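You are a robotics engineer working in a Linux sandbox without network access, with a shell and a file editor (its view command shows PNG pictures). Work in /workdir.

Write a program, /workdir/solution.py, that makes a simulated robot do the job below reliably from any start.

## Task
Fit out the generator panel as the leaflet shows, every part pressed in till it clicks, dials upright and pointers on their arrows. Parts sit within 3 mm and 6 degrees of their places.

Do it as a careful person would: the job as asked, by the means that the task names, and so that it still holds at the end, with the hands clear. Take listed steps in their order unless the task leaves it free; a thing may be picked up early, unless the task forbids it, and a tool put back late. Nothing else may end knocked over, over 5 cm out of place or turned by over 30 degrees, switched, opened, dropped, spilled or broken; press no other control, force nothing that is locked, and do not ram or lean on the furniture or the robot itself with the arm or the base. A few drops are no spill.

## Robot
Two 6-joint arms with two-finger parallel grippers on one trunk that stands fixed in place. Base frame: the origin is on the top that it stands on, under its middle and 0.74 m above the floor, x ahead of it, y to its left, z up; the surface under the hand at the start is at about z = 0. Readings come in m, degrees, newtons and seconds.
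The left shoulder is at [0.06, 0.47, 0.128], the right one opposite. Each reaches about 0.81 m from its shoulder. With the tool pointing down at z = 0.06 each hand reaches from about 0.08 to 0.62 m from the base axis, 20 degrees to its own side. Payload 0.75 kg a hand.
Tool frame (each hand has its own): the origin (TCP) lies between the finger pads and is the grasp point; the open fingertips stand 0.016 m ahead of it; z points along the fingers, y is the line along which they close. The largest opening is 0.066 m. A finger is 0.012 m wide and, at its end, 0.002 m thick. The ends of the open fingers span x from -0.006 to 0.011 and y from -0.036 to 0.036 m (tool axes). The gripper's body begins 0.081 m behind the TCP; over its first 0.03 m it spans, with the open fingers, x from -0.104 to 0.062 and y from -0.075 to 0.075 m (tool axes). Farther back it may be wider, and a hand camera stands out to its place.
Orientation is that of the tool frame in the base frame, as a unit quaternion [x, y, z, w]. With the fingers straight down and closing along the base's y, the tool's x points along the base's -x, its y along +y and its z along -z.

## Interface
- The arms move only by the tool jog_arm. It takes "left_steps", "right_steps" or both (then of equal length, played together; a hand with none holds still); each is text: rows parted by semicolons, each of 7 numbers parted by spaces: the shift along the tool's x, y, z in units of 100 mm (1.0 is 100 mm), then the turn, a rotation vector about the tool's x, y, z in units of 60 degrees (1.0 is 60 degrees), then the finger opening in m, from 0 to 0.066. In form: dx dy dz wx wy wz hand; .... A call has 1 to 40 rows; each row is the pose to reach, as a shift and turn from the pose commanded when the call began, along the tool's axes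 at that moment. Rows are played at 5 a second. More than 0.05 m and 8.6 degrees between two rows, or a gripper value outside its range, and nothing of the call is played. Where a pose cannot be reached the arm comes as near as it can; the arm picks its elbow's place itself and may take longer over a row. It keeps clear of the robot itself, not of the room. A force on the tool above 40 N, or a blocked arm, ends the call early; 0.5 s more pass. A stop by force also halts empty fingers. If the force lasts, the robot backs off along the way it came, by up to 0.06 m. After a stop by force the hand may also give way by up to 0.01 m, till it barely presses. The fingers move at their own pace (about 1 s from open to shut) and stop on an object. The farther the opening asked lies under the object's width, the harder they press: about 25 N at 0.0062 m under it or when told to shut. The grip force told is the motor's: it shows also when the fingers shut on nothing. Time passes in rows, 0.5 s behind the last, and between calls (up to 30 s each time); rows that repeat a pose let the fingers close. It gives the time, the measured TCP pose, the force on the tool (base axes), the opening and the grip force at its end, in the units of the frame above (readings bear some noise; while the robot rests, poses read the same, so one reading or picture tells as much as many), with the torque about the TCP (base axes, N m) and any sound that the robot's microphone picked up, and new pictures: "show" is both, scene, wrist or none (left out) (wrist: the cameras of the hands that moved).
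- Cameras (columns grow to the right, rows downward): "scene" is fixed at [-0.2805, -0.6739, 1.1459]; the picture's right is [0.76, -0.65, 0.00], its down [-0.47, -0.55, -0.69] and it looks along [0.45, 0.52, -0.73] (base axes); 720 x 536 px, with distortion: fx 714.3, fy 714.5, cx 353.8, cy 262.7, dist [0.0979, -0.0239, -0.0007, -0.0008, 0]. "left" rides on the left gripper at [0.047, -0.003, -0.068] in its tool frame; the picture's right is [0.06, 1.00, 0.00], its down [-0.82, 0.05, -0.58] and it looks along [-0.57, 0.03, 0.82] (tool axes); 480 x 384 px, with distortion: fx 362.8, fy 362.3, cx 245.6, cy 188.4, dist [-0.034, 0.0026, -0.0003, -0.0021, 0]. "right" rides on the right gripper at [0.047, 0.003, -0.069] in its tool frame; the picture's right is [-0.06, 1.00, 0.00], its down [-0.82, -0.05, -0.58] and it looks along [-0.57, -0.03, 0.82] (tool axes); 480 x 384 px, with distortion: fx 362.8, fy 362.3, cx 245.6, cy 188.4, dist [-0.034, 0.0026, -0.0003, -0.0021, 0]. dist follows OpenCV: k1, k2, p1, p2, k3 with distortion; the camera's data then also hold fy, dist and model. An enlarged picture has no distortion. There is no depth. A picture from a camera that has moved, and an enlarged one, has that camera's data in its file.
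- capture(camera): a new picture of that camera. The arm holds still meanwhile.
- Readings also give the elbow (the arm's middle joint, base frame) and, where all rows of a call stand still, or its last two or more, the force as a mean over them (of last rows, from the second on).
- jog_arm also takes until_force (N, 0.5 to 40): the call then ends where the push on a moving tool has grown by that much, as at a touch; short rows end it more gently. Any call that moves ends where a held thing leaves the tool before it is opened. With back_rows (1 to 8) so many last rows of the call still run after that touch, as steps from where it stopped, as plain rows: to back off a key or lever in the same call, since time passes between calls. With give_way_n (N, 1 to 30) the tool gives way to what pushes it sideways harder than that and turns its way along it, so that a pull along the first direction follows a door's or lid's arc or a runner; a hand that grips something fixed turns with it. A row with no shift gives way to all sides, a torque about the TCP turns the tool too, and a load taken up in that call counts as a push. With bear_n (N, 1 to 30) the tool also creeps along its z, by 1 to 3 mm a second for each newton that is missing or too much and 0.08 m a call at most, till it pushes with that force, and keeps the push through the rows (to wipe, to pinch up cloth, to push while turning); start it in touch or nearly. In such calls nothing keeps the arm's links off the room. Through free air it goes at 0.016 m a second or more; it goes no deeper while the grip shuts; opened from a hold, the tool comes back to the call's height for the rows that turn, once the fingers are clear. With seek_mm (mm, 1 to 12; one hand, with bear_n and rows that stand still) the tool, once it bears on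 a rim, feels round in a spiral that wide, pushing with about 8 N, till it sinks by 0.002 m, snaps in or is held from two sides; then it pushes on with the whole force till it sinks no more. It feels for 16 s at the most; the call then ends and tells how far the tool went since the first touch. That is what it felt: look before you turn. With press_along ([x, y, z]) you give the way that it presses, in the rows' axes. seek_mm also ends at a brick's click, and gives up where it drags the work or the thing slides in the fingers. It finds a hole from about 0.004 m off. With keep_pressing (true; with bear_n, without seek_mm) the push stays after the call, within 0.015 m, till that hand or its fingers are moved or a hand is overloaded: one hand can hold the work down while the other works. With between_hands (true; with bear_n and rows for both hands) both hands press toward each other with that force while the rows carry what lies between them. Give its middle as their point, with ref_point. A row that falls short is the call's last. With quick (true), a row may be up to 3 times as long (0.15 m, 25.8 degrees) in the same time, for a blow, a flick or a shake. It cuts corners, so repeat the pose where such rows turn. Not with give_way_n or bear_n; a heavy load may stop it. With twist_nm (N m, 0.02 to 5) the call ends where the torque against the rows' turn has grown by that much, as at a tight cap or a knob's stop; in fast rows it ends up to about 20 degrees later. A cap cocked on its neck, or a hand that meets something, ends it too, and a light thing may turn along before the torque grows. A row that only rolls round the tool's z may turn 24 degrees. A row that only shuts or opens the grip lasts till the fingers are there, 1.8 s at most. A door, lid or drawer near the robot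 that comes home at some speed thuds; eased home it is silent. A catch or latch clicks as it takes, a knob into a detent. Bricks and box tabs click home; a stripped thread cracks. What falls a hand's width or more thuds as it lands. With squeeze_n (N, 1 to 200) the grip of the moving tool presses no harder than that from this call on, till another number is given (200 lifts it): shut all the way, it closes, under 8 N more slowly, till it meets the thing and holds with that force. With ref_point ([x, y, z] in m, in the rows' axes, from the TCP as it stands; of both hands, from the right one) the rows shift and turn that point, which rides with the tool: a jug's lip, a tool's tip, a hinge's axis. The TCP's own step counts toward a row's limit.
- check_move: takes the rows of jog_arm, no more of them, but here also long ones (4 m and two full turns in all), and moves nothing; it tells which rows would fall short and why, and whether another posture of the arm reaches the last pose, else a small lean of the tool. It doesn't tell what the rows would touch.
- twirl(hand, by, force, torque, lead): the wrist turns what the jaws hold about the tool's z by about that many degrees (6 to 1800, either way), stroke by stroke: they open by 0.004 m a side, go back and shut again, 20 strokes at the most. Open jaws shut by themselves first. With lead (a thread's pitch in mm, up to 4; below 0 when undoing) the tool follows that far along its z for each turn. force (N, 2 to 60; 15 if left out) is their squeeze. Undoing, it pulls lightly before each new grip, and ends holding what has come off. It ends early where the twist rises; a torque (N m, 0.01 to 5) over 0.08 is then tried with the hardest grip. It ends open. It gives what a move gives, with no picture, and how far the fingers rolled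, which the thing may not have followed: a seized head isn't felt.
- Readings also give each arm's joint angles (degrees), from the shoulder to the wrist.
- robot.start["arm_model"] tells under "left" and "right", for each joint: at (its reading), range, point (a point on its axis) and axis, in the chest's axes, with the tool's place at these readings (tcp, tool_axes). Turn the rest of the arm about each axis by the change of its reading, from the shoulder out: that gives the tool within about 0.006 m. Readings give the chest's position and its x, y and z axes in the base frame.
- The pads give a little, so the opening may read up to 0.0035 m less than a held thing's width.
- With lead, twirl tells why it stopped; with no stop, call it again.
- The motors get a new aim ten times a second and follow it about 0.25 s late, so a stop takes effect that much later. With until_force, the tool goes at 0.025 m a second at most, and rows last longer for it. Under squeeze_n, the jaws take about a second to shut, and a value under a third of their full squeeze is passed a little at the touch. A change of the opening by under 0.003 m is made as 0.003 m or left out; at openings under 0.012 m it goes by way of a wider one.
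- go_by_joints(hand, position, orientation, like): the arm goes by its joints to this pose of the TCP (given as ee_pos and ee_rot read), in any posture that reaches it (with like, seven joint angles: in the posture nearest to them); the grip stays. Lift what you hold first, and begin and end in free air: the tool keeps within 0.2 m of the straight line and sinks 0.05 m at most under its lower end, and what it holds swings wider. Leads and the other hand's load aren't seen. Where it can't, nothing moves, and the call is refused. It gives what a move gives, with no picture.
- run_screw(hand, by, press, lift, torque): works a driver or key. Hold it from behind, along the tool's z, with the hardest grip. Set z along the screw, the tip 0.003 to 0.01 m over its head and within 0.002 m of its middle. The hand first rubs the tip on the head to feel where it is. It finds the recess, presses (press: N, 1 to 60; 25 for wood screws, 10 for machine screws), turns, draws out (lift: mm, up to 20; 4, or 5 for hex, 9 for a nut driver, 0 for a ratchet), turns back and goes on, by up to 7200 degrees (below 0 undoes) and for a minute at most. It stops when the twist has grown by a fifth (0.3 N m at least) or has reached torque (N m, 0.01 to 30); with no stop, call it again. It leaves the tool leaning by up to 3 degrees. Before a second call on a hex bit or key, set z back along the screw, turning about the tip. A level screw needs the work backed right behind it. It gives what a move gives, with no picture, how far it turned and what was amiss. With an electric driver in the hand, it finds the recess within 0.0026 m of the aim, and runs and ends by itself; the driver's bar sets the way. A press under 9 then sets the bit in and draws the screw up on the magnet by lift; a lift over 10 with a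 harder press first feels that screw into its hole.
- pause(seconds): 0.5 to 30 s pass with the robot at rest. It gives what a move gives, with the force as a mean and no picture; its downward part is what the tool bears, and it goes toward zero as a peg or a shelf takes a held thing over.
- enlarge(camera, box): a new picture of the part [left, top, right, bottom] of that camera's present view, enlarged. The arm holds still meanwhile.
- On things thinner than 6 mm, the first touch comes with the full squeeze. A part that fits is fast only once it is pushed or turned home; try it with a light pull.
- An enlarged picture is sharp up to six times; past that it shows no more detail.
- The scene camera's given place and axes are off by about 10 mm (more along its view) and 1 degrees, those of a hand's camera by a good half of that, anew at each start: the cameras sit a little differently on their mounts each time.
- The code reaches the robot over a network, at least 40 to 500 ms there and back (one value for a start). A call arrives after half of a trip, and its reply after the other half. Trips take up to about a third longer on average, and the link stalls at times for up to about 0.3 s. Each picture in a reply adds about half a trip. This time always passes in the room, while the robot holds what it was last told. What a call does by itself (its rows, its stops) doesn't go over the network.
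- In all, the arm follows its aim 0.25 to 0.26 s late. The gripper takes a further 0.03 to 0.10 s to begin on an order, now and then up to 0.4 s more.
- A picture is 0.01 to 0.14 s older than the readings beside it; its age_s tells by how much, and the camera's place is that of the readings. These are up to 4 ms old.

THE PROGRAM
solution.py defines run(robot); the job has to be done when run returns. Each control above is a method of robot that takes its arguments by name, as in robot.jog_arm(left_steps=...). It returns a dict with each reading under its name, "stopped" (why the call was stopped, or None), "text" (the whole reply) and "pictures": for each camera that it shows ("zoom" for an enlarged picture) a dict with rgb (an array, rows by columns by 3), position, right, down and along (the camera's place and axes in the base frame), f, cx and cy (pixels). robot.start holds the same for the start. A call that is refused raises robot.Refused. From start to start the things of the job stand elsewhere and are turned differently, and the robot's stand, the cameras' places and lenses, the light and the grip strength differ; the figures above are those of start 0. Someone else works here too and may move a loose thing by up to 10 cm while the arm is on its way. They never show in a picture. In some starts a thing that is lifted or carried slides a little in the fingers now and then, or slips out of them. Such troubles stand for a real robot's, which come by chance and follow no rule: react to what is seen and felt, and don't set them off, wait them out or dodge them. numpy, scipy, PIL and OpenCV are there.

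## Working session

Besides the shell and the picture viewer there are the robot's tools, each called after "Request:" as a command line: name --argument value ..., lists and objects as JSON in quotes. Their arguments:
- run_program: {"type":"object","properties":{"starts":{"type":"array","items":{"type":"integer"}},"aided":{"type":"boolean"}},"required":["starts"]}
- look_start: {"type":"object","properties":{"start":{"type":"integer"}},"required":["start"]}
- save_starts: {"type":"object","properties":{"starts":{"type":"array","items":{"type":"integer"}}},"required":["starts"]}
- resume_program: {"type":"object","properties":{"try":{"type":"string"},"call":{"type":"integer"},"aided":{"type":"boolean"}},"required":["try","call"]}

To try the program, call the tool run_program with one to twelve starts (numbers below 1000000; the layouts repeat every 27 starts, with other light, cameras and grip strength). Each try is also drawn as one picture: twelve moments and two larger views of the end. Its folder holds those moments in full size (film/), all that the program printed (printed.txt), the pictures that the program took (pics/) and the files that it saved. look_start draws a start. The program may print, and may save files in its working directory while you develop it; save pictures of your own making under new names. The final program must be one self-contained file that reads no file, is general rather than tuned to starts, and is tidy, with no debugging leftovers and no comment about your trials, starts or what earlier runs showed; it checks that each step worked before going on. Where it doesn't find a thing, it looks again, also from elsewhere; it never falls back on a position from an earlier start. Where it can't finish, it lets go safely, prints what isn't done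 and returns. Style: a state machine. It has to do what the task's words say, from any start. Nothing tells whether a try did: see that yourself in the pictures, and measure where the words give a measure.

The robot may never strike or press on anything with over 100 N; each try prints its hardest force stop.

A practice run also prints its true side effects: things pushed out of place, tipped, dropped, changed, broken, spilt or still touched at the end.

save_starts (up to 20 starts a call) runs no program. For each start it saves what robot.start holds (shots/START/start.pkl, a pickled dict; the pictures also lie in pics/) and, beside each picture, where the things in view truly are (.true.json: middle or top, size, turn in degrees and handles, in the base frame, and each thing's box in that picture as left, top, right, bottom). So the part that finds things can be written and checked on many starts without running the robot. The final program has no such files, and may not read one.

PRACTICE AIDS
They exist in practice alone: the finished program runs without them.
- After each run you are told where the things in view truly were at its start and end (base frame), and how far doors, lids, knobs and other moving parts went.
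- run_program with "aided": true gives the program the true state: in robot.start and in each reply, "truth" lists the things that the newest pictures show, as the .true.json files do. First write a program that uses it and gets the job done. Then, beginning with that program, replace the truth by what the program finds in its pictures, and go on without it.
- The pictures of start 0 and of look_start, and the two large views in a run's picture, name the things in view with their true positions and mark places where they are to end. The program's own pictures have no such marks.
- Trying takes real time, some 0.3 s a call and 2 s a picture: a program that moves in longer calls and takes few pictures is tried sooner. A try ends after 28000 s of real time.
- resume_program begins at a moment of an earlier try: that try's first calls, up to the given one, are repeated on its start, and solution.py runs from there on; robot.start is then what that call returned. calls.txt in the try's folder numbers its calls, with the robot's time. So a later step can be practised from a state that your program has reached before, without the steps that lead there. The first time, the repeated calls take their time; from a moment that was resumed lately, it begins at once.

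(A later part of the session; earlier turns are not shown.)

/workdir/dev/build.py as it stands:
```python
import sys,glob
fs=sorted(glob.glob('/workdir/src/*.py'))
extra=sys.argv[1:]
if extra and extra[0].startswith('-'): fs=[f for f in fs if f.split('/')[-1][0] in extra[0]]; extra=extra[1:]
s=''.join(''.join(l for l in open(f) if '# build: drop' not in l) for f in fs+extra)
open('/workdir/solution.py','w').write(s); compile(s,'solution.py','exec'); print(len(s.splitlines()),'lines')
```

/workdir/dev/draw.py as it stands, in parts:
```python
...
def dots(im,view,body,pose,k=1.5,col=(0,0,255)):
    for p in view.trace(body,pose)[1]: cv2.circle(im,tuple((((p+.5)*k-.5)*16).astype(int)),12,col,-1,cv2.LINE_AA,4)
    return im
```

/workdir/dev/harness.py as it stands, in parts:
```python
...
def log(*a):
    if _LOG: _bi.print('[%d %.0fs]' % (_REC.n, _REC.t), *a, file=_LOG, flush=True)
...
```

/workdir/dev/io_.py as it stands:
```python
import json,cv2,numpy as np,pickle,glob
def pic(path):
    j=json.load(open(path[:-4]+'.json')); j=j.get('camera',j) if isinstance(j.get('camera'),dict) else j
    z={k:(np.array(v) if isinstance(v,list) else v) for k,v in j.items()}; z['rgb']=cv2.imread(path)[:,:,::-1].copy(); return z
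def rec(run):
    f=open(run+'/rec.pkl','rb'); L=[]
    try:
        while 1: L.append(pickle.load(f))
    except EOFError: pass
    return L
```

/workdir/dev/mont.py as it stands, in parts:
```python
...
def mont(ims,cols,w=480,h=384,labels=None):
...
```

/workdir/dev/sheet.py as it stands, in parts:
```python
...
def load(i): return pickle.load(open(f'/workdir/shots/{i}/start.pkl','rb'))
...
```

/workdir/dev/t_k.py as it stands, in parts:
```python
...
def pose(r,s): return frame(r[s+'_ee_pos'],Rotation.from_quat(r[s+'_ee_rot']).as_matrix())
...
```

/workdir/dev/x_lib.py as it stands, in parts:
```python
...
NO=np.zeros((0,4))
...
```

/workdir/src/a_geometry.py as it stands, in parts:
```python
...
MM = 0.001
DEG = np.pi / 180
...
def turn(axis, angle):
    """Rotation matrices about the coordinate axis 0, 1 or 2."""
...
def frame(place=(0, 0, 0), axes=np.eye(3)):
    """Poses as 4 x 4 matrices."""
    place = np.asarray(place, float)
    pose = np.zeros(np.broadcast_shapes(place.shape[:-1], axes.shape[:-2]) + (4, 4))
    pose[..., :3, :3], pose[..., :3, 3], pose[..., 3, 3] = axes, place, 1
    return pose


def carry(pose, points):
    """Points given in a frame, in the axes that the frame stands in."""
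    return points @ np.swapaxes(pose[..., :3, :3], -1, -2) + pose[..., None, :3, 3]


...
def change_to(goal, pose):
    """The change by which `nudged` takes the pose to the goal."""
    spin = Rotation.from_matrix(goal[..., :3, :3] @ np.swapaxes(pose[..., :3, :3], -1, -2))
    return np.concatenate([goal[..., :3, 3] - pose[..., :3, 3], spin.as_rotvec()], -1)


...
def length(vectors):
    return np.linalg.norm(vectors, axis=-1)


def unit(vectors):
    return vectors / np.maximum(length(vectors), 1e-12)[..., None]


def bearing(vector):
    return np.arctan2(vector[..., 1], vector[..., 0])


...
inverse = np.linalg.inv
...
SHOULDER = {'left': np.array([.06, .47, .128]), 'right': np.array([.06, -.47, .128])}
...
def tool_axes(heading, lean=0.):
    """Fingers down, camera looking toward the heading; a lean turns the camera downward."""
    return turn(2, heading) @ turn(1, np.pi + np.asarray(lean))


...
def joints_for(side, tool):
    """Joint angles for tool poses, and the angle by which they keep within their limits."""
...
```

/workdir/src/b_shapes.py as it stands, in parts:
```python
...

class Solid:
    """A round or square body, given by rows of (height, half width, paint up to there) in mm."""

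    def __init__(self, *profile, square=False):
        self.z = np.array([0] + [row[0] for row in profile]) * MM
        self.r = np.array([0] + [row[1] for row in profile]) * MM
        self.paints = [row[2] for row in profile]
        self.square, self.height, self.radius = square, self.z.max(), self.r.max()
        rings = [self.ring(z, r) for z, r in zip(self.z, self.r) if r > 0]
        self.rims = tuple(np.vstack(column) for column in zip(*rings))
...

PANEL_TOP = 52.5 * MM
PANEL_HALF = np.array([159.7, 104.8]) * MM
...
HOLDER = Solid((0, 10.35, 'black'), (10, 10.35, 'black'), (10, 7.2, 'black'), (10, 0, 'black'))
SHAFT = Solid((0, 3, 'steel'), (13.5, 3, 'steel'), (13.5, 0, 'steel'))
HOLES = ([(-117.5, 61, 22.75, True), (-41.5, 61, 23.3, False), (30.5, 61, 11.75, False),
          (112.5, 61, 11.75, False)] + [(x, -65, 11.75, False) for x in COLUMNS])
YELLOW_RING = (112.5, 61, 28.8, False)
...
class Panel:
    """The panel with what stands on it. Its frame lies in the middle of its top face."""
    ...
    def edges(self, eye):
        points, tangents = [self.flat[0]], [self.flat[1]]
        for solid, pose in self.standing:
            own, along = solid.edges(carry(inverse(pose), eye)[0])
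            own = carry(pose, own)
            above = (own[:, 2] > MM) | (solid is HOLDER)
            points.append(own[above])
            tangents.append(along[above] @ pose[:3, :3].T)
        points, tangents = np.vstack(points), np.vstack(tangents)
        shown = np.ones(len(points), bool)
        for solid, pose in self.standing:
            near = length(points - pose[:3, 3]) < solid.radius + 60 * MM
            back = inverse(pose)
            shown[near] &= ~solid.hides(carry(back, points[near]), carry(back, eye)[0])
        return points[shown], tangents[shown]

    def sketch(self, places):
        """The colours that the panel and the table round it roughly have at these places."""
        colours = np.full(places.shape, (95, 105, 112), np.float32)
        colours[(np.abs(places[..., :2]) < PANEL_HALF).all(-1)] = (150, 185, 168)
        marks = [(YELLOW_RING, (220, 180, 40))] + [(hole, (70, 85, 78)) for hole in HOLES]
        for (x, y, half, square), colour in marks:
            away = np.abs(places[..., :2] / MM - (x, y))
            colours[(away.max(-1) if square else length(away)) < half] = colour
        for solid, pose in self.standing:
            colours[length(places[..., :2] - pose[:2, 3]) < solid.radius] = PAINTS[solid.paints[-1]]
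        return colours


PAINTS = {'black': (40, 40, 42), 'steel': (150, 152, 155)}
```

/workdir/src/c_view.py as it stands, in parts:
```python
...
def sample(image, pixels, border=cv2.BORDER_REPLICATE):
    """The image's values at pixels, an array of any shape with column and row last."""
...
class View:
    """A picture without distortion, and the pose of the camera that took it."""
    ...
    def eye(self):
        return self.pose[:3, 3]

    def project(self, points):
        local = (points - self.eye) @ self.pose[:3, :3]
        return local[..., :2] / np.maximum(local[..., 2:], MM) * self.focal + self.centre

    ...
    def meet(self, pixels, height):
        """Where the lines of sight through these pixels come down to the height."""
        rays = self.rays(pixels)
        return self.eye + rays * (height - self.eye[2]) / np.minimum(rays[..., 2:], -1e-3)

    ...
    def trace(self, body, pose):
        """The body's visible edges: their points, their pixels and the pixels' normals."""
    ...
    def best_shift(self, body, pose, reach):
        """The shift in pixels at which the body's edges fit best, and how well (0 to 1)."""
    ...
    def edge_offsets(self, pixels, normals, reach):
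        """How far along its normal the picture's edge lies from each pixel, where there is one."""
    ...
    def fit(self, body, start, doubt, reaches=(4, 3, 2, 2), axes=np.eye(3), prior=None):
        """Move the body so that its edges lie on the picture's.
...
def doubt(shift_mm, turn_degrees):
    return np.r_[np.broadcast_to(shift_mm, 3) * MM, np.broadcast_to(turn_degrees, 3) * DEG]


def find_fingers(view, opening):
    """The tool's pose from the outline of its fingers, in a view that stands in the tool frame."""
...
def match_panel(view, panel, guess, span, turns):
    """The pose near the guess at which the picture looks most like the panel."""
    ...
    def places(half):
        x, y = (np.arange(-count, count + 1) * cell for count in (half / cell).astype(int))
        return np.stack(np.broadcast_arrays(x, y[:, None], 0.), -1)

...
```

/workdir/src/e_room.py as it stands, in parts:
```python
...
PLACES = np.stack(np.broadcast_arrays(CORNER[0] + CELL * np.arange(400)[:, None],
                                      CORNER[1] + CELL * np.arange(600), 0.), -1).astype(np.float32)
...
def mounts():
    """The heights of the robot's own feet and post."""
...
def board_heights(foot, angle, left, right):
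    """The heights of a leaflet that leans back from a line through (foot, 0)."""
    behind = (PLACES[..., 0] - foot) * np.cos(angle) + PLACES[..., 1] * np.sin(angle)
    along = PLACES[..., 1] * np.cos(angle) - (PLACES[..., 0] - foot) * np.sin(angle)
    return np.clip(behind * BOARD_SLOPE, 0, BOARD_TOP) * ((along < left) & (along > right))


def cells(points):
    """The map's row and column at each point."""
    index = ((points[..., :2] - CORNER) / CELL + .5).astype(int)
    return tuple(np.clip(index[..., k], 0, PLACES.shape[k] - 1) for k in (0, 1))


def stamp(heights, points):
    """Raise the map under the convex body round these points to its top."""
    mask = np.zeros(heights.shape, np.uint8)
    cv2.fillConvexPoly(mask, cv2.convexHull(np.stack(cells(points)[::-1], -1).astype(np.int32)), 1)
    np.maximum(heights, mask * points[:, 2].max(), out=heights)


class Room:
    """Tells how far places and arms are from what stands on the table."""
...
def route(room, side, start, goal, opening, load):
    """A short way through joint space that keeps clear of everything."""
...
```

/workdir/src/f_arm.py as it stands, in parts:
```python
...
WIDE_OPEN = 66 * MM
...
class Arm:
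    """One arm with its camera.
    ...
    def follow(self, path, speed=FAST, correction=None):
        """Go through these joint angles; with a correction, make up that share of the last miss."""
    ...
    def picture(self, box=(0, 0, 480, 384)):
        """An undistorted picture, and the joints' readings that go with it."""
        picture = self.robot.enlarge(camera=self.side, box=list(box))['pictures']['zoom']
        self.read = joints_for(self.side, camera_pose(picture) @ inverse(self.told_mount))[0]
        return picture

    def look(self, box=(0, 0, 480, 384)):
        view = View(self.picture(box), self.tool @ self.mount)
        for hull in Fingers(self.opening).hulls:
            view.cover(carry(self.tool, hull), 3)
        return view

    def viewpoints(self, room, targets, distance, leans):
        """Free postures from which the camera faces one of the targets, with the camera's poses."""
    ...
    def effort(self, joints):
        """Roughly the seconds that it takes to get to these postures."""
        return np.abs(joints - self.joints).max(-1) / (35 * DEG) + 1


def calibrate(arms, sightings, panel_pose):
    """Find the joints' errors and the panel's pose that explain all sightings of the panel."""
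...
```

Request:
resume_program --try "runs/014_start0" --call 44

```text
start 0: the program ran to its end; ended at 277 s after 91 calls; force stops 0; side effects: none; picture: runs/021_start0/film.png
truly, at the start (base frame, m): generator panel middle [0.24, 0.128, 0.033], turned 179.0 degrees; square speed meter middle [0.43, 0.423, 0.02], turned -36.0 degrees; round oil gauge middle [0.443, -0.134, 0.02], turned -105.0 degrees; alarm buzzer middle [0.278, 0.352, 0.017], turned 99.0 degrees; red mushroom button middle [0.265, -0.169, 0.024], turned 39.0 degrees; panel bulb middle [0.182, 0.301, 0.007], turned 164.0 degrees; panel bulb middle [0.311, -0.058, 0.007], turned -119.0 degrees; panel bulb middle [0.453, 0.178, 0.007], turned 123.0 degrees; panel bulb middle [0.332, 0.28, 0.007], turned -160.0 degrees; white lamp lens middle [0.236, -0.078, 0.014], turned 117.0 degrees; green lamp lens middle [0.416, 0.282, 0.014], turned 5.0 degrees; orange lamp lens middle [0.362, -0.158, 0.014], turned 8.0 degrees; red lamp lens middle [0.302, 0.444, 0.014], turned -50.0 degrees; blue push button middle [0.415, -0.03, 0.013], turned -25.0 degrees; green push button middle [0.569, 0.459, 0.013], turned -81.0 degrees; red push button middle [0.199, -0.148, 0.013], turned 158.0 degrees
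truly, at the end (base frame, m): generator panel middle [0.24, 0.128, 0.033], turned 179.0 degrees; square speed meter middle [0.43, 0.423, 0.02], turned -36.0 degrees; round oil gauge middle [0.443, -0.134, 0.02], turned -105.0 degrees; alarm buzzer middle [0.278, 0.352, 0.017], turned 99.0 degrees; red mushroom button middle [0.265, -0.169, 0.024], turned 39.0 degrees; panel bulb middle [0.182, 0.301, 0.007], turned 164.0 degrees; panel bulb middle [0.311, -0.058, 0.007], turned -119.0 degrees; panel bulb middle [0.453, 0.178, 0.007], turned 123.0 degrees; panel bulb middle [0.332, 0.28, 0.007], turned -160.0 degrees; white lamp lens middle [0.236, -0.078, 0.014], turned 117.0 degrees; green lamp lens middle [0.416, 0.282, 0.014], turned 5.0 degrees; orange lamp lens middle [0.362, -0.158, 0.014], turned 8.0 degrees; red lamp lens middle [0.302, 0.444, 0.014], turned -50.0 degrees; blue push button middle [0.415, -0.03, 0.013], turned -25.0 degrees; green push button middle [0.569, 0.459, 0.013], turned -81.0 degrees; red push button middle [0.199, -0.148, 0.013], turned 158.0 degrees
```

```bash
cd /workdir; cut -c1-220 runs/021_start0/log.txt; python3 - <<'E'
import sys; sys.path[:0]=['src','dev']
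from io_ import *; from mont import mont
o=pickle.load(open('runs/021_start0/side.pkl','rb'))
cv2.imwrite('v/m.jpg',mont([((e[5]['rgb'][:,:,::-1]/255.)**.7*255).astype('u1') for e in o],6,320,256,[f'{i} {e[0]}' for i,e in enumerate(o)]),[1,90])
E
```

```text
[91 277s] real 225 s, cpu 2 s
```

View /workdir/v/m.jpg

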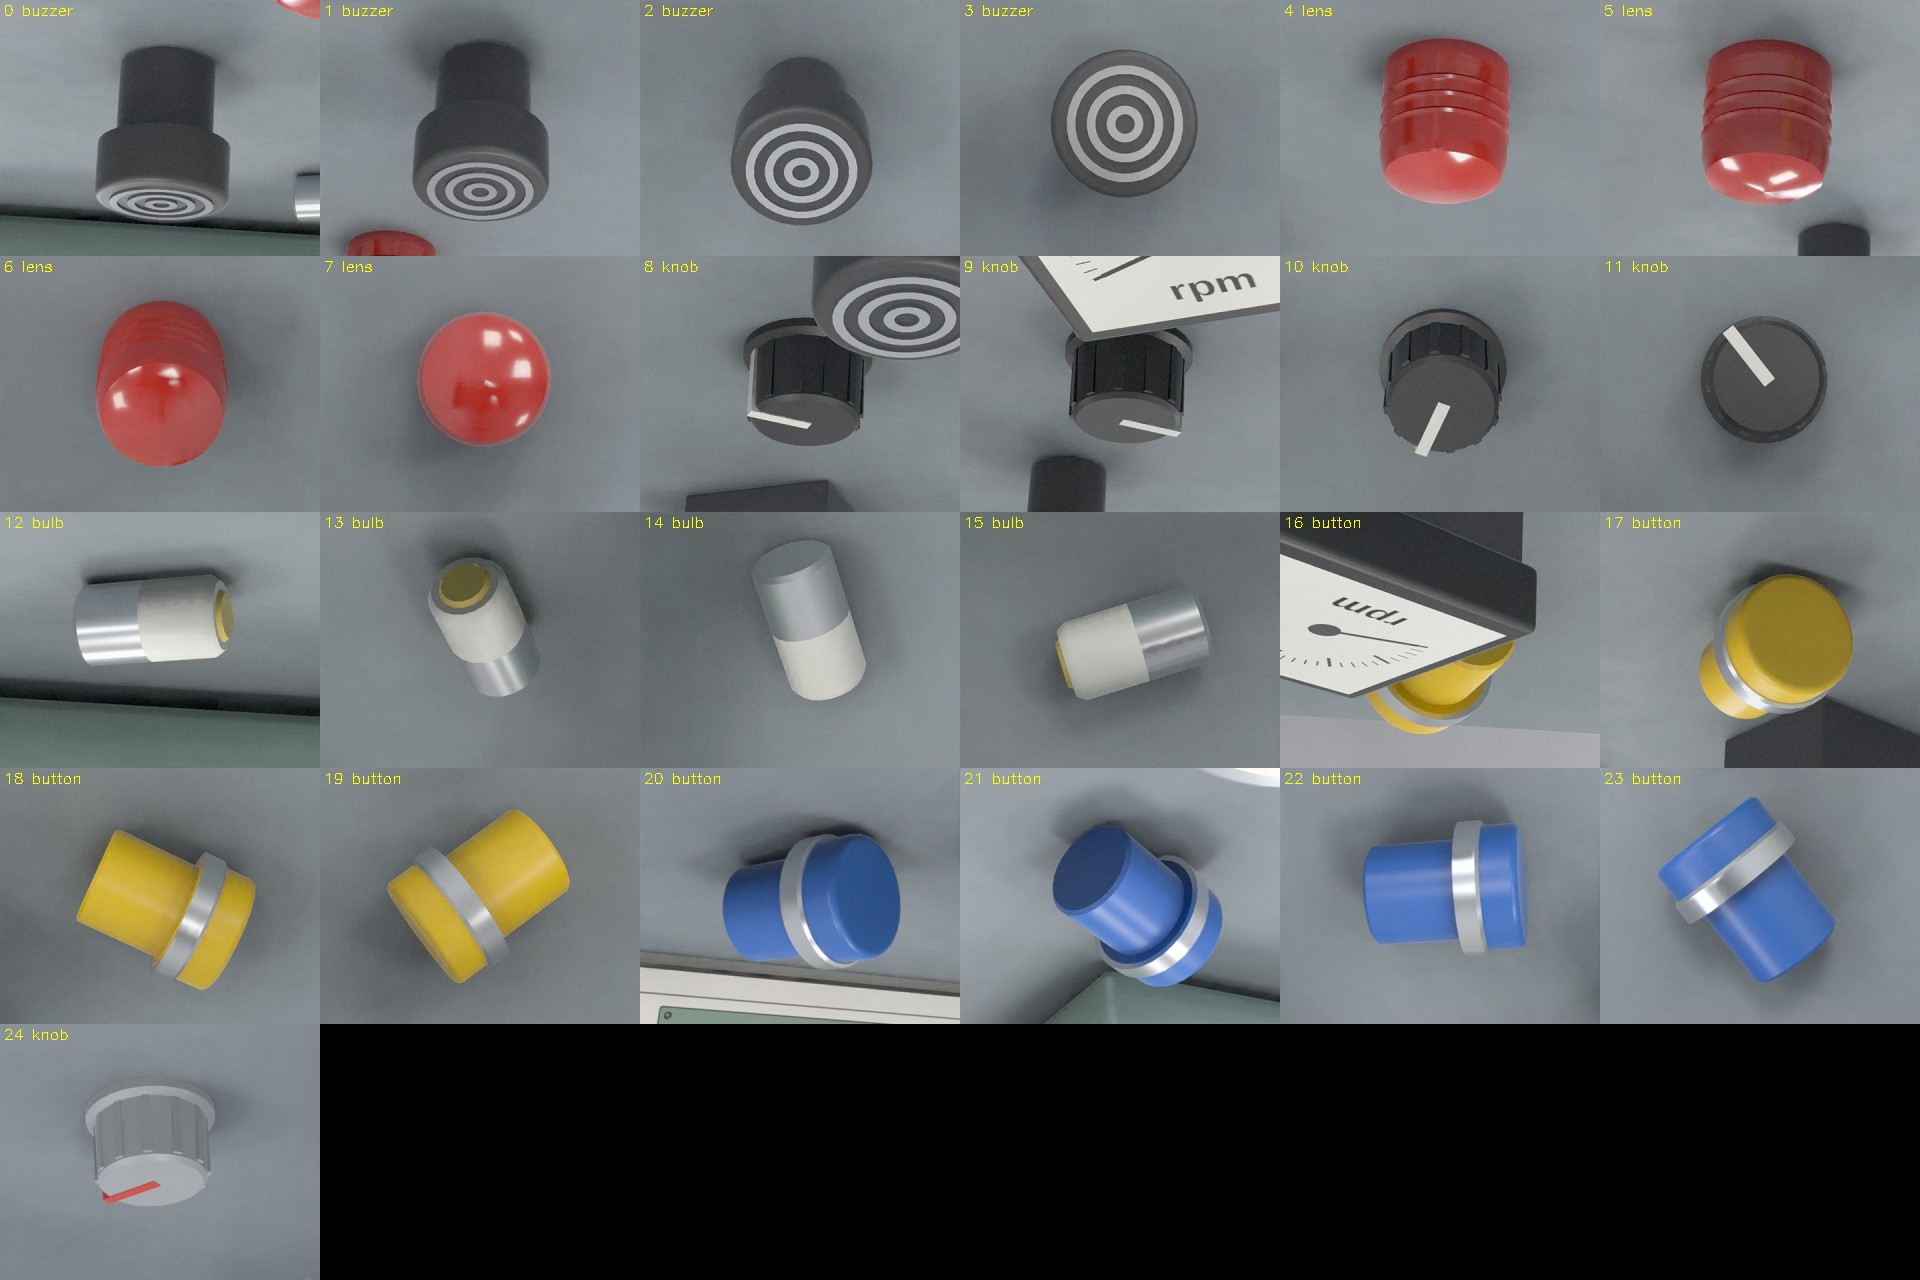

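```bash
cd /workdir; cat > dev/sfit.py <<'E'
import sys; sys.path[:0]=['src','dev']
from f_arm import *
from io_ import *; from draw import *; from mont import mont
np.set_printoptions(suppress=True,precision=2,linewidth=170)
O=pickle.load(open('runs/020_start0/side.pkl','rb'))+pickle.load(open('runs/021_start0/side.pkl','rb'))
O=[o for i,o in enumerate(O) if i-11 not in (8,9,16)]
M=dict(
 meter=([22,28,24,38,23,20.5],lambda a,z,b,y,c,f:[(0,a),(z,a),(z,b),(y,b),(39,c),(39,f),(39,0)]),
 gauge=([22.5,28,26,37,24.5,22.5],lambda a,z,b,y,c,f:[(0,a),(z,a),(z,b),(y,b),(39,c),(39,f),(39,0)]),
 buzzer=([11,20,15,31.5,11.9,10.1,7.9,6.1],lambda a,z,b,y,c,d,e,f:[(0,a),(z,a),(z,b),(y,b),(33,c),(33,d),(33,e),(33,f),(33,0)]),
 mush=([11,20,15,27,13,34,20,42,46.3],lambda a,z,b,y,c,x,d,w,v:[(0,a),(z,a),(z,b),(y,b),(y,c),(x,c),(x,d),(w,d),(v,11),(48,0)]),
 knob=([14.5,2,12.5,16.7,11.2,18],lambda a,z,b,y,c,h:[(0,a),(z,a),(z,b),(y,b),(h,c),(h,0)]),
 lens=([14,19,14,26,12.5],lambda a,z,b,y,c:[(0,a),(z,b),(y,c),(29,0)]),
 bulb=([6.5,11.5,22,5.2,23.5,4],lambda a,z,y,c,h,d:[(0,a),(z,a),(y,a),(h,c),(h,d),(h,0)]),
 button=([11,20,15,24.5,14,32.5],lambda a,z,b,y,c,h:[(0,a),(z,a),(z,b),(y,b),(y,c),(h,c),(h,0)]))
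ims=[]
for name in sys.argv[1:]:
    th,f=M[name]; th=np.array(th,float); mk=lambda t:Solid(*[(*r,0) for r in f(*t)],square=name=='meter'); V=[]
    ly=name in('bulb','button')
    for o in O:
        if o[0]!=name: continue
        v=View(o[5],o[4]); s=mk(th); c=o[2]
        if ly: tilt,r=(90,6.5) if name=='bulb' else (83,13); Ps=[frame((*c[:2],r*MM-.002),turn(2,a*DEG)@turn(1,tilt*DEG))@frame((0,0,-s.height/2)) for a in range(0,360,8)]
        else: Ps=[frame((*c[:2],-.002),turn(2,(-36.5 if name=='meter' else 0)*DEG))]
        sm=View(dict(rgb=cv2.resize(o[5]['rgb'],None,fx=.25,fy=.25,interpolation=cv2.INTER_AREA),f=o[5]['f']/4,cx=(o[5]['cx']+.5)/4-.5,cy=(o[5]['cy']+.5)/4-.5),o[4])
        sc,sh,P=max(((*sm.best_shift(s,P,23),P) for P in Ps),key=lambda e:e[0]); cc=carry(P,np.array([0,0,s.height/2]))[0]; d=(cc-v.eye)@v.pose[:3,2]
        P=frame(v.pose[:3,:2]@sh*d/sm.focal)@P
        P=frame(unit(cc-v.eye)*((cc[2]-carry(P,np.array([0,0,s.height/2]))[0][2])/unit(cc-v.eye)[2]))@P
        V.append([v,P,P.copy()])
    db=doubt((5,5,.6),(.3,.3,8 if ly else 1)); th0=th.copy()
    for reach in (12,8,6,5,4,4,3,3):
        s=mk(th); H=np.eye(len(th))/1.**2; g=(th0-th)/1.**2
        for e in V:
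            v=e[0]; e[1],I,sh=v.fit(s,e[1],db,(reach,),prior=e[2]); P=e[1]; eye=carry(inverse(P),v.eye)[0]
            pts,px,nn=v.trace(s,P); off,found=v.edge_offsets(px,nn,reach); pull=np.stack([((v.project(pts+k)-px)*nn).sum(1) for k in np.eye(3)*1e-5],1)/1e-5
            J=[]
            for j in range(len(th)):
                t=th.copy(); t[j]+=1e-3; p2=v.trace(mk(t),P)[0]; J.append((pull*(p2-pts)).sum(1)/1e-3 if p2.shape==pts.shape and abs(p2-pts).max()<1e-4 else 0*off)
            J=np.array(J).T; C=np.c_[pull,np.cross(pts-P[:3,3],pull)]; w=found/(1+(off/(reach/3))**2)**2; B=np.diag(1/db**2); Ci=inverse((C.T*w)@C+B); X=(C.T*w)@J
            H+=(J.T*w)@J-X.T@Ci@X; g+=J.T@(w*off)-X.T@Ci@(C.T@(w*off)+B@change_to(e[2],P))
        th+=np.linalg.solve(H,g)
    print(name,th,'z',np.array([e[1][2,3] for e in V])/MM)
    for e in V[:4]: ims.append(dots(img(e[0],1,.6),e[0],mk(th),e[1],1,(0,255,0)))
cv2.imwrite('v/m.jpg',mont(ims,6,330,264),[1,92])
E
python3 dev/sfit.py meter gauge buzzer mush knob lens bulb button
```

```text
meter [21.89 28.72 23.58 38.01 22.58 20.28] z [-1.36 -0.09 -5.09]
gauge [22.64 27.43 26.14 37.84 25.08 22.34] z [-2.71 -2.94 -3.39]
buzzer [11.14 18.92 15.11 31.2  11.8  10.06  7.75  6.01] z [-1.33 -0.53 -1.51 -1.63 -2.04]
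mush [10.95 19.31 14.5  28.84 13.98 32.36 20.1  42.79 47.39] z [-1.61 -1.59 -2.51]
knob [14.59  1.89 12.11 16.94 11.06 17.95] z [-1.71 -1.81 -2.73]
lens [14.25 18.33 14.24 26.25 12.64] z [-2.16 -1.75 -1.97 -1.9  -2.13]
bulb [ 6.56 10.73 21.09  5.49 22.77  4.19] z [5.11 4.07 4.23 4.52]
button [11.05 19.76 14.7  24.38 13.53 32.14] z [ 8.76 10.34  9.61  8.12  7.47  8.79  9.14]
```

View /workdir/v/m.jpg

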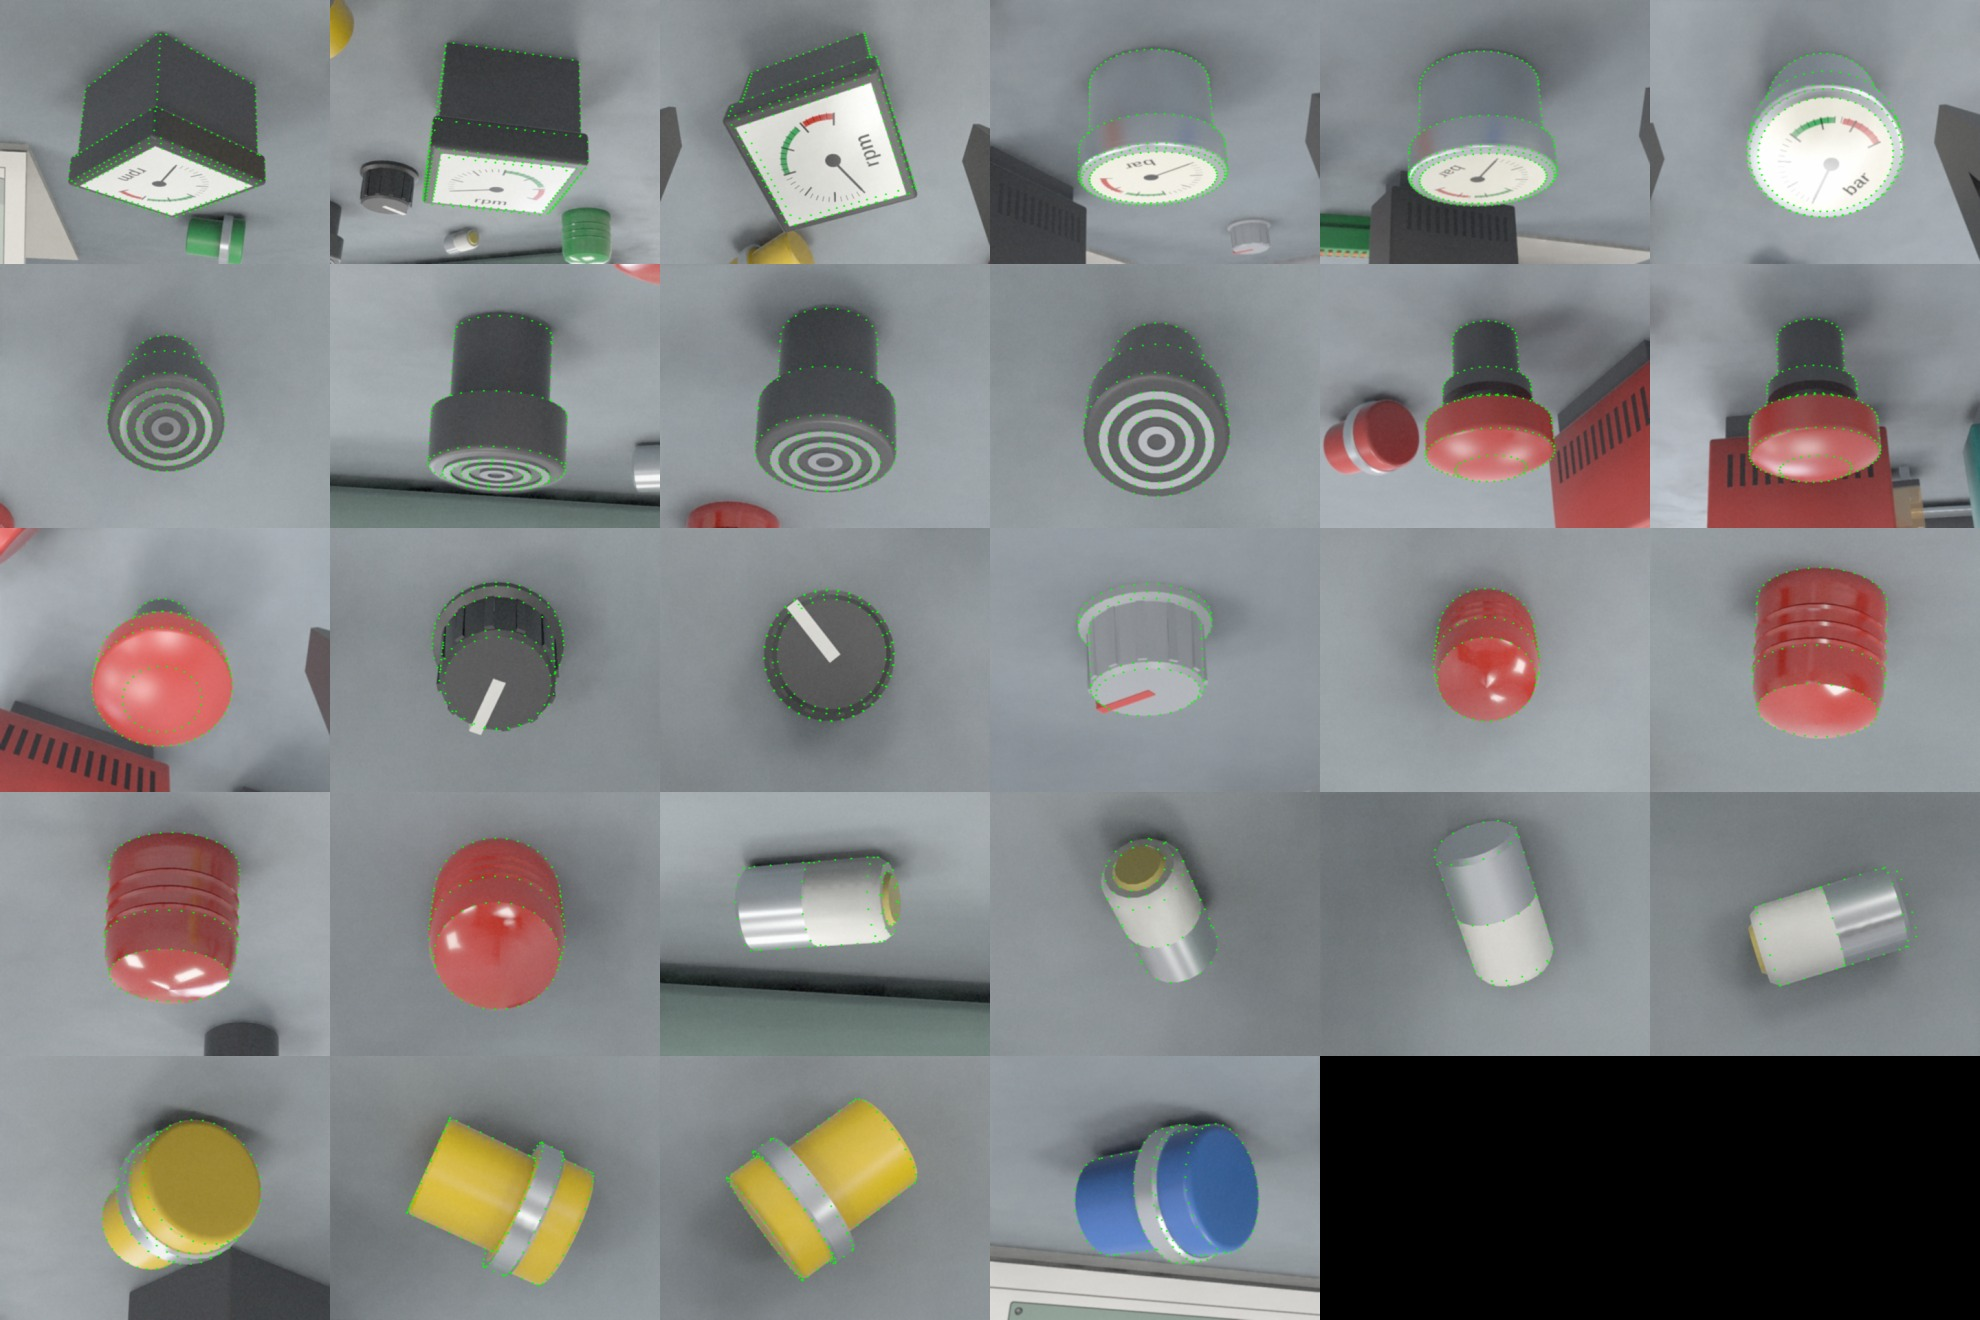

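```bash
cd /workdir
python3 - <<'E'
s=open('src/b_shapes.py').read()
s=s.replace("PANEL_TOP = 52.5 * MM","PANEL_TOP = 52 * MM").replace("(13.5, 3, 'steel'), (13.5, 0, 'steel')","(14, 3, 'steel'), (14, 0, 'steel')")
s=s[:s.index("PAINTS = {'black'")].rstrip()+"\n"
s=s.replace("""        for solid, pose in self.standing:
            colours[length(places[..., :2] - pose[:2, 3]) < solid.radius] = PAINTS[solid.paints[-1]]
""","""        for solid, pose in self.standing:
            colours[length(places[..., :2] - pose[:2, 3]) < solid.radius] = PAINTS[solid.paints[-1]]
""")
s=s.replace("""class Solid:
""","""# Typical colours on a table that shows as PAINTS['table'].
PAINTS = {'table': (95, 105, 112), 'panel': (150, 185, 168), 'hole': (70, 85, 78),
          'black': (45, 45, 48), 'grey': (110, 112, 118), 'steel': (130, 135, 142),
          'white': (205, 205, 200), 'red': (165, 35, 35), 'orange': (205, 100, 35),
          'yellow': (200, 160, 30), 'green': (35, 110, 45), 'blue': (35, 70, 155)}


class Solid:
""")
s=s.replace("np.full(places.shape, (95, 105, 112), np.float32)","np.full(places.shape, PAINTS['table'], np.float32)").replace("= (150, 185, 168)\n        marks = [(YELLOW_RING, (220, 180, 40))] + [(hole, (70, 85, 78)) for hole in HOLES]","= PAINTS['panel']\n        marks = [(YELLOW_RING, 'yellow')] + [(hole, 'hole') for hole in HOLES]").replace("for (x, y, half, square), colour in marks:","for (x, y, half, square), paint in marks:").replace("< half] = colour","< half] = PAINTS[paint]")
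open('src/b_shapes.py','w').write(s)
E
cat > dev/x_sur.py <<'E'
import pickle
def run(robot):
    arms={s:Arm(robot,s) for s in ('right','left')}; panel=Panel(); D=dict(cal=[],sur=[])
    base=np.maximum(mounts(),board_heights(.48,0,1,-1)); room=Room(np.maximum(base,.09)); NO=np.zeros((0,4))
    def go(arm,q): arm.follow(route(room,arm.side,arm.joints,q,WIDE_OPEN,NO)[1:])
    def park(arm): go(arm,joints_for(arm.side,frame(SHOULDER[arm.side]+(.2,0,.11),tool_axes(0.)))[0])
    park(arms['right']); arm=arms['left']
    J,C=arm.viewpoints(room,[(.3,.14,PANEL_TOP)],.40,(15,25,35)); go(arm,J[(arm.effort(J)*.05+C[:,2,2]).argmin()])
    z=arm.picture(); T,I,sh=find_fingers(View(z,arm.told_mount),arm.opening); arm.mount=inverse(T)@arm.told_mount; log('fingers',change_to(T,np.eye(4))/doubt(1,1),sh)
    v=arm.look(); g=match_panel(v,panel,frame((.3,.14,PANEL_TOP)),.2,np.arange(0,360,5)*DEG)
    T,I,sh=v.fit(panel,g,doubt((20,20,15),(3,3,5)),(10,7,5,4,3,2,2)); log('overview',sh,T[:3,3])
    panel.pose=frame((*v.meet(v.project(T[:3,3]),PANEL_TOP)[:2],PANEL_TOP),turn(2,bearing(T[:3,0]))); sightings=[]
    for side in ('left','right'):
        arm=arms[side]; used=[]
        targets=carry(panel.pose,np.array([(x,y,0) for x in (-.07,0,.07) for y in (-.03,.03)]))
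        for k in range(6):
            J,C=map(np.concatenate,zip(*[arm.viewpoints(room,targets,d,(-15,0,15,30)) for d in ((.27,.32) if k==0 else (.2,.24,.29))]))
            steep=-C[:,2,2]
            if k==0: gain=steep*10-arm.effort(J)*.2
            else: gain=np.min([length((J-u)*(2,1.5,1,1.5,1,.5)) for u in used],0)*3+steep*3-arm.effort(J)*.5
            q=J[gain.argmax()]; used.append(q); go(arm,q)
            if k==0 and side=='right':
                z=arm.picture(); T,I,sh=find_fingers(View(z,arm.told_mount),arm.opening); arm.mount=inverse(T)@arm.told_mount; log(side,'fingers',change_to(T,np.eye(4))/doubt(1,1),sh)
            v=arm.look(); g=match_panel(v,panel,panel.pose,.07,np.arange(-6,7,2)*DEG)
            T,I,sh=v.fit(panel,g,doubt(15,3),(14,10,7,5,4,3,2,2))
            log(side,k,len(J),np.degrees(q).round(),'share %.2f'%sh,change_to(T,panel.pose)/doubt(1,1))
            D['cal'].append((side,arm.read,arm.mount,inverse(v.pose)@T,I,sh))
            if sh>.6:
                W=np.linalg.cholesky(inverse(inverse(I)+np.diag(doubt(.3,.15)**2))).T
                sightings.append((side,arm.read,inverse(v.pose)@T,W)); panel.pose=calibrate(arms,sightings,panel.pose)
        log(side,arm.errors/DEG)
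        if side=='left': park(arm)
    D['panel']=panel.pose; D['errors']={s:a.errors for s,a in arms.items()}; D['mount']={s:a.mount for s,a in arms.items()}
    log('panel',panel.pose[:3,3]*1000,bearing(panel.pose[:3,0])/DEG)
    spots=PLACES[56:330:8,160:540:8].reshape(-1,3).astype(float)
    h=mounts(); stamp(h,carry(panel.pose,panel.corners)); spots=spots[h[cells(spots)]==0]; spots=spots[~((spots[:,0]>.56)&(abs(spots[:,1]-.17)<.17))]
    todo=np.ones(len(spots),bool)
    for side in ('right','left'):
        arm=arms[side]; targets=PLACES[70:340:28,170:540:28].reshape(-1,3).astype(float)
        J,C=arm.viewpoints(room,targets,.31,(-15,0,18,35)); v=arm.look()
        clear=cv2.erode(v.clear,np.ones((41,41)),borderValue=0)
        L=np.einsum('cji,csj->csi',C[:,:3,:3],spots-C[:,None,:3,3]); px=L[...,:2]/np.maximum(L[...,2:],MM)*v.focal+v.centre
        down=-unit(spots-C[:,None,:3,3])[...,2]
        cov=(sample(clear,px,cv2.BORDER_CONSTANT)>.99)&(down>np.cos(40*DEG))
        mine=(spots[:,1]<.03) if side=='right' else np.ones(len(spots),bool)
        for k in range(12):
            gain=(cov[:,todo&mine]).sum(1); i=(gain/(arm.effort(J)+4)).argmax()
            if gain[i]<5: break
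            go(arm,J[i]); z=arm.picture(); D['sur'].append((side,arm.tool,z)); todo&=~cov[i]; log('survey',side,gain[i],todo.sum(),np.degrees(J[i]).round())
        park(arm)
    pickle.dump(D,open('data.pkl','wb'))
E
python3 dev/build.py dev/x_sur.py dev/harness.py
```

```text
823 lines
```

Request:
run_program --starts '[3,10,15,22,24]'

```text
start 3: the program ran to its end; ended at 170 s after 84 calls; force stops 0; side effects: none; picture: runs/022_start3/film.png
truly, at the start (base frame, m): generator panel middle [0.32, 0.11, 0.033], turned -90.0 degrees; square speed meter middle [0.553, 0.396, 0.02], turned -63.0 degrees; round oil gauge middle [0.6, -0.208, 0.02], turned 121.0 degrees; alarm buzzer middle [0.262, 0.424, 0.017], turned -90.0 degrees; red mushroom button middle [0.365, -0.105, 0.024], turned 70.0 degrees; panel bulb middle [0.131, 0.265, 0.007], turned 169.0 degrees; panel bulb middle [0.299, -0.203, 0.007], turned -51.0 degrees; panel bulb middle [0.202, 0.352, 0.007], turned 116.0 degrees; panel bulb middle [0.458, 0.055, 0.007], turned -91.0 degrees; white lamp lens middle [0.124, 0.048, 0.014], turned -135.0 degrees; green lamp lens middle [0.552, 0.47, 0.014], turned -111.0 degrees; orange lamp lens middle [0.464, -0.109, 0.014], turned -79.0 degrees; red lamp lens middle [0.358, 0.462, 0.014], turned -156.0 degrees; blue push button middle [0.144, -0.021, 0.013], turned 100.0 degrees; green push button middle [0.265, 0.339, 0.013], turned 37.0 degrees; red push button middle [0.029, -0.134, 0.013], turned -12.0 degrees
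truly, at the end (base frame, m): generator panel middle [0.32, 0.11, 0.033], turned -90.0 degrees; square speed meter middle [0.553, 0.396, 0.02], turned -63.0 degrees; round oil gauge middle [0.6, -0.208, 0.02], turned 121.0 degrees; alarm buzzer middle [0.262, 0.424, 0.017], turned -90.0 degrees; red mushroom button middle [0.365, -0.105, 0.024], turned 70.0 degrees; panel bulb middle [0.131, 0.265, 0.007], turned 169.0 degrees; panel bulb middle [0.299, -0.203, 0.007], turned -51.0 degrees; panel bulb middle [0.202, 0.352, 0.007], turned 116.0 degrees; panel bulb middle [0.458, 0.055, 0.007], turned -91.0 degrees; white lamp lens middle [0.124, 0.048, 0.014], turned -135.0 degrees; green lamp lens middle [0.552, 0.47, 0.014], turned -111.0 degrees; orange lamp lens middle [0.464, -0.109, 0.014], turned -79.0 degrees; red lamp lens middle [0.358, 0.462, 0.014], turned -156.0 degrees; blue push button middle [0.144, -0.021, 0.013], turned 100.0 degrees; green push button middle [0.265, 0.339, 0.013], turned 37.0 degrees; red push button middle [0.029, -0.134, 0.013], turned -12.0 degrees

start 10: the program ran to its end; ended at 167 s after 90 calls; force stops 0; side effects: none; picture: runs/022_start10/film.png
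truly, at the start (base frame, m): generator panel middle [0.261, 0.108, 0.033], turned -92.0 degrees; square speed meter middle [0.426, 0.427, 0.02], turned -121.0 degrees; round oil gauge middle [0.448, -0.161, 0.02], turned -77.0 degrees; alarm buzzer middle [0.572, 0.411, 0.017], turned 128.0 degrees; red mushroom button middle [0.242, -0.146, 0.024], turned 119.0 degrees; panel bulb middle [0.305, 0.427, 0.007], turned 166.0 degrees; panel bulb middle [0.287, -0.23, 0.007], turned -120.0 degrees; panel bulb middle [0.155, 0.299, 0.007], turned 167.0 degrees; panel bulb middle [0.222, -0.208, 0.007], turned 16.0 degrees; white lamp lens middle [0.152, -0.093, 0.014], turned 168.0 degrees; green lamp lens middle [0.269, 0.474, 0.014], turned -63.0 degrees; orange lamp lens middle [0.01, -0.17, 0.014], turned 174.0 degrees; red lamp lens middle [0.035, 0.211, 0.014], turned -59.0 degrees; blue push button middle [0.311, -0.116, 0.013], turned -15.0 degrees; green push button middle [0.413, 0.13, 0.013], turned -38.0 degrees; yellow push button middle [0.39, 0.338, 0.013], turned 15.0 degrees
truly, at the end (base frame, m): generator panel middle [0.261, 0.108, 0.033], turned -92.0 degrees; square speed meter middle [0.426, 0.427, 0.02], turned -121.0 degrees; round oil gauge middle [0.448, -0.161, 0.02], turned -77.0 degrees; alarm buzzer middle [0.572, 0.411, 0.017], turned 128.0 degrees; red mushroom button middle [0.242, -0.146, 0.024], turned 119.0 degrees; panel bulb middle [0.305, 0.427, 0.007], turned 166.0 degrees; panel bulb middle [0.287, -0.23, 0.007], turned -120.0 degrees; panel bulb middle [0.155, 0.299, 0.007], turned 167.0 degrees; panel bulb middle [0.222, -0.208, 0.007], turned 16.0 degrees; white lamp lens middle [0.152, -0.093, 0.014], turned 168.0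 degrees; green lamp lens middle [0.269, 0.474, 0.014], turned -63.0 degrees; orange lamp lens middle [0.01, -0.17, 0.014], turned 174.0 degrees; red lamp lens middle [0.035, 0.211, 0.014], turned -59.0 degrees; blue push button middle [0.311, -0.116, 0.013], turned -15.0 degrees; green push button middle [0.413, 0.13, 0.013], turned -38.0 degrees; red push button middle [0.505, -0.27, 0.013], turned 61.0 degrees

start 15: the program ran to its end; ended at 119 s after 71 calls; force stops 0; side effects: none; picture: runs/022_start15/film.png
truly, at the start (base frame, m): generator panel middle [0.32, 0.11, 0.033], turned -90.0 degrees; square speed meter middle [0.108, 0.287, 0.02], turned 61.0 degrees; round oil gauge middle [0.52, -0.174, 0.02], turned 136.0 degrees; alarm buzzer middle [0.221, 0.309, 0.017], turned -146.0 degrees; red mushroom button middle [0.257, -0.14, 0.024], turned -28.0 degrees; panel bulb middle [0.335, 0.423, 0.007], turned -149.0 degrees; panel bulb middle [0.314, -0.08, 0.007], turned 100.0 degrees; panel bulb middle [0.463, 0.13, 0.007], turned -38.0 degrees; panel bulb middle [0.342, -0.205, 0.007], turned -100.0 degrees; white lamp lens middle [0.117, 0.159, 0.014], turned 74.0 degrees; green lamp lens middle [0.329, 0.322, 0.014], turned 143.0 degrees; orange lamp lens middle [0.15, 0.045, 0.014], turned -121.0 degrees; red lamp lens middle [0.597, 0.447, 0.014], turned 53.0 degrees; blue push button middle [0.39, -0.093, 0.013], turned 145.0 degrees; green push button middle [0.246, 0.398, 0.013], turned 91.0 degrees; red push button middle [0.084, -0.084, 0.013], turned -47.0 degrees
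truly, at the end (base frame, m): generator panel middle [0.32, 0.11, 0.033], turned -90.0 degrees; square speed meter middle [0.108, 0.287, 0.02], turned 61.0 degrees; round oil gauge middle [0.52, -0.174, 0.02], turned 136.0 degrees; alarm buzzer middle [0.221, 0.309, 0.017], turned -146.0 degrees; red mushroom button middle [0.257, -0.14, 0.024], turned -28.0 degrees; panel bulb middle [0.335, 0.423, 0.007], turned -149.0 degrees; panel bulb middle [0.314, -0.08, 0.007], turned 100.0 degrees; panel bulb middle [0.463, 0.13, 0.007], turned -38.0 degrees; panel bulb middle [0.342, -0.205, 0.007], turned -100.0 degrees; white lamp lens middle [0.117, 0.159, 0.014], turned 74.0 degrees; green lamp lens middle [0.329, 0.322, 0.014], turned 143.0 degrees; orange lamp lens middle [0.15, 0.045, 0.014], turned -121.0 degrees; red lamp lens middle [0.597, 0.447, 0.014], turned 53.0 degrees; blue push button middle [0.39, -0.093, 0.013], turned 145.0 degrees; green push button middle [0.246, 0.398, 0.013], turned 91.0 degrees; red push button middle [0.084, -0.084, 0.013], turned -47.0 degrees
CRASH Trouble('the left arm was halted: out of reach')

start 22: the program ran to its end; ended at 132 s after 77 calls; force stops 0; side effects: none; picture: runs/022_start22/film.png
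truly, at the start (base frame, m): generator panel middle [0.288, 0.142, 0.033], turned -90.0 degrees; square speed meter middle [0.452, 0.369, 0.02], turned -34.0 degrees; round oil gauge middle [0.577, -0.223, 0.02], turned -150.0 degrees; alarm buzzer middle [0.276, 0.342, 0.017], turned 74.0 degrees; red mushroom button middle [0.461, -0.055, 0.024], turned 44.0 degrees; panel bulb middle [0.321, 0.389, 0.007], turned 97.0 degrees; panel bulb middle [0.383, -0.117, 0.007], turned -179.0 degrees; panel bulb middle [0.47, 0.439, 0.007], turned 67.0 degrees; panel bulb middle [0.46, -0.15, 0.007], turned 110.0 degrees; white lamp lens middle [0.174, -0.143, 0.014], turned -173.0 degrees; green lamp lens middle [0.429, 0.15, 0.014], turned -36.0 degrees; orange lamp lens middle [0.295, -0.212, 0.014], turned 165.0 degrees; red lamp lens middle [0.517, 0.481, 0.014], turned 62.0 degrees; blue push button middle [0.279, -0.101, 0.013], turned 172.0 degrees; green push button middle [0.436, 0.293, 0.013], turned 104.0 degrees; red push button middle [0.06, -0.069, 0.013], turned 25.0 degrees
truly, at the end (base frame, m): generator panel middle [0.288, 0.142, 0.033], turned -90.0 degrees; square speed meter middle [0.452, 0.369, 0.02], turned -34.0 degrees; round oil gauge middle [0.577, -0.223, 0.02], turned -150.0 degrees; alarm buzzer middle [0.276, 0.342, 0.017], turned 74.0 degrees; red mushroom button middle [0.461, -0.055, 0.024], turned 44.0 degrees; panel bulb middle [0.321, 0.389, 0.007], turned 97.0 degrees; panel bulb middle [0.383, -0.117, 0.007], turned -179.0 degrees; panel bulb middle [0.47, 0.439, 0.007], turned 67.0 degrees; panel bulb middle [0.46, -0.15, 0.007], turned 110.0 degrees; white lamp lens middle [0.174, -0.143, 0.014], turned -173.0 degrees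; green lamp lens middle [0.429, 0.15, 0.014], turned -36.0 degrees; orange lamp lens middle [0.295, -0.212, 0.014], turned 165.0 degrees; red lamp lens middle [0.517, 0.481, 0.014], turned 62.0 degrees; blue push button middle [0.279, -0.101, 0.013], turned 172.0 degrees; green push button middle [0.436, 0.293, 0.013], turned 104.0 degrees; red push button middle [0.06, -0.069, 0.013], turned 25.0 degrees

start 24: the program ran to its end; ended at 144 s after 85 calls; force stops 0; side effects: none; picture: runs/022_start24/film.png
truly, at the start (base frame, m): generator panel middle [0.267, 0.117, 0.033], turned -1.0 degrees; square speed meter middle [0.555, 0.398, 0.02], turned -20.0 degrees; round oil gauge middle [0.587, -0.232, 0.02], turned -175.0 degrees; alarm buzzer middle [0.248, 0.479, 0.017], turned -173.0 degrees; red mushroom button middle [0.169, -0.107, 0.024], turned -160.0 degrees; panel bulb middle [0.322, 0.349, 0.007], turned 116.0 degrees; panel bulb middle [0.237, -0.101, 0.007], turned -152.0 degrees; panel bulb middle [0.31, 0.253, 0.007], turned -42.0 degrees; panel bulb middle [0.469, -0.204, 0.007], turned 73.0 degrees; white lamp lens middle [0.448, -0.026, 0.014], turned 119.0 degrees; green lamp lens middle [0.247, 0.346, 0.014], turned -10.0 degrees; orange lamp lens middle [0.118, -0.178, 0.014], turned -113.0 degrees; red lamp lens middle [0.226, 0.289, 0.014], turned 8.0 degrees; blue push button middle [0.173, -0.041, 0.013], turned -85.0 degrees; green push button middle [0.459, 0.483, 0.013], turned -61.0 degrees; red push button middle [0.396, -0.192, 0.013], turned -43.0 degrees
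truly, at the end (base frame, m): generator panel middle [0.267, 0.117, 0.033], turned -1.0 degrees; square speed meter middle [0.555, 0.398, 0.02], turned -20.0 degrees; round oil gauge middle [0.587, -0.232, 0.02], turned -175.0 degrees; alarm buzzer middle [0.248, 0.479, 0.017], turned -173.0 degrees; red mushroom button middle [0.169, -0.107, 0.024], turned -160.0 degrees; panel bulb middle [0.322, 0.349, 0.007], turned 116.0 degrees; panel bulb middle [0.237, -0.101, 0.007], turned -152.0 degrees; panel bulb middle [0.31, 0.253, 0.007], turned -42.0 degrees; panel bulb middle [0.469, -0.204, 0.007], turned 73.0 degrees; white lamp lens middle [0.448, -0.026, 0.014], turned 119.0 degrees; green lamp lens middle [0.247, 0.346, 0.014], turned -10.0 degrees; orange lamp lens middle [0.118, -0.178, 0.014], turned -113.0 degrees; red lamp lens middle [0.226, 0.289, 0.014], turned 8.0 degrees; blue push button middle [0.173, -0.041, 0.013], turned -85.0 degrees; green push button middle [0.459, 0.483, 0.013], turned -61.0 degrees; red push button middle [0.396, -0.192, 0.013], turned -43.0 degrees
```

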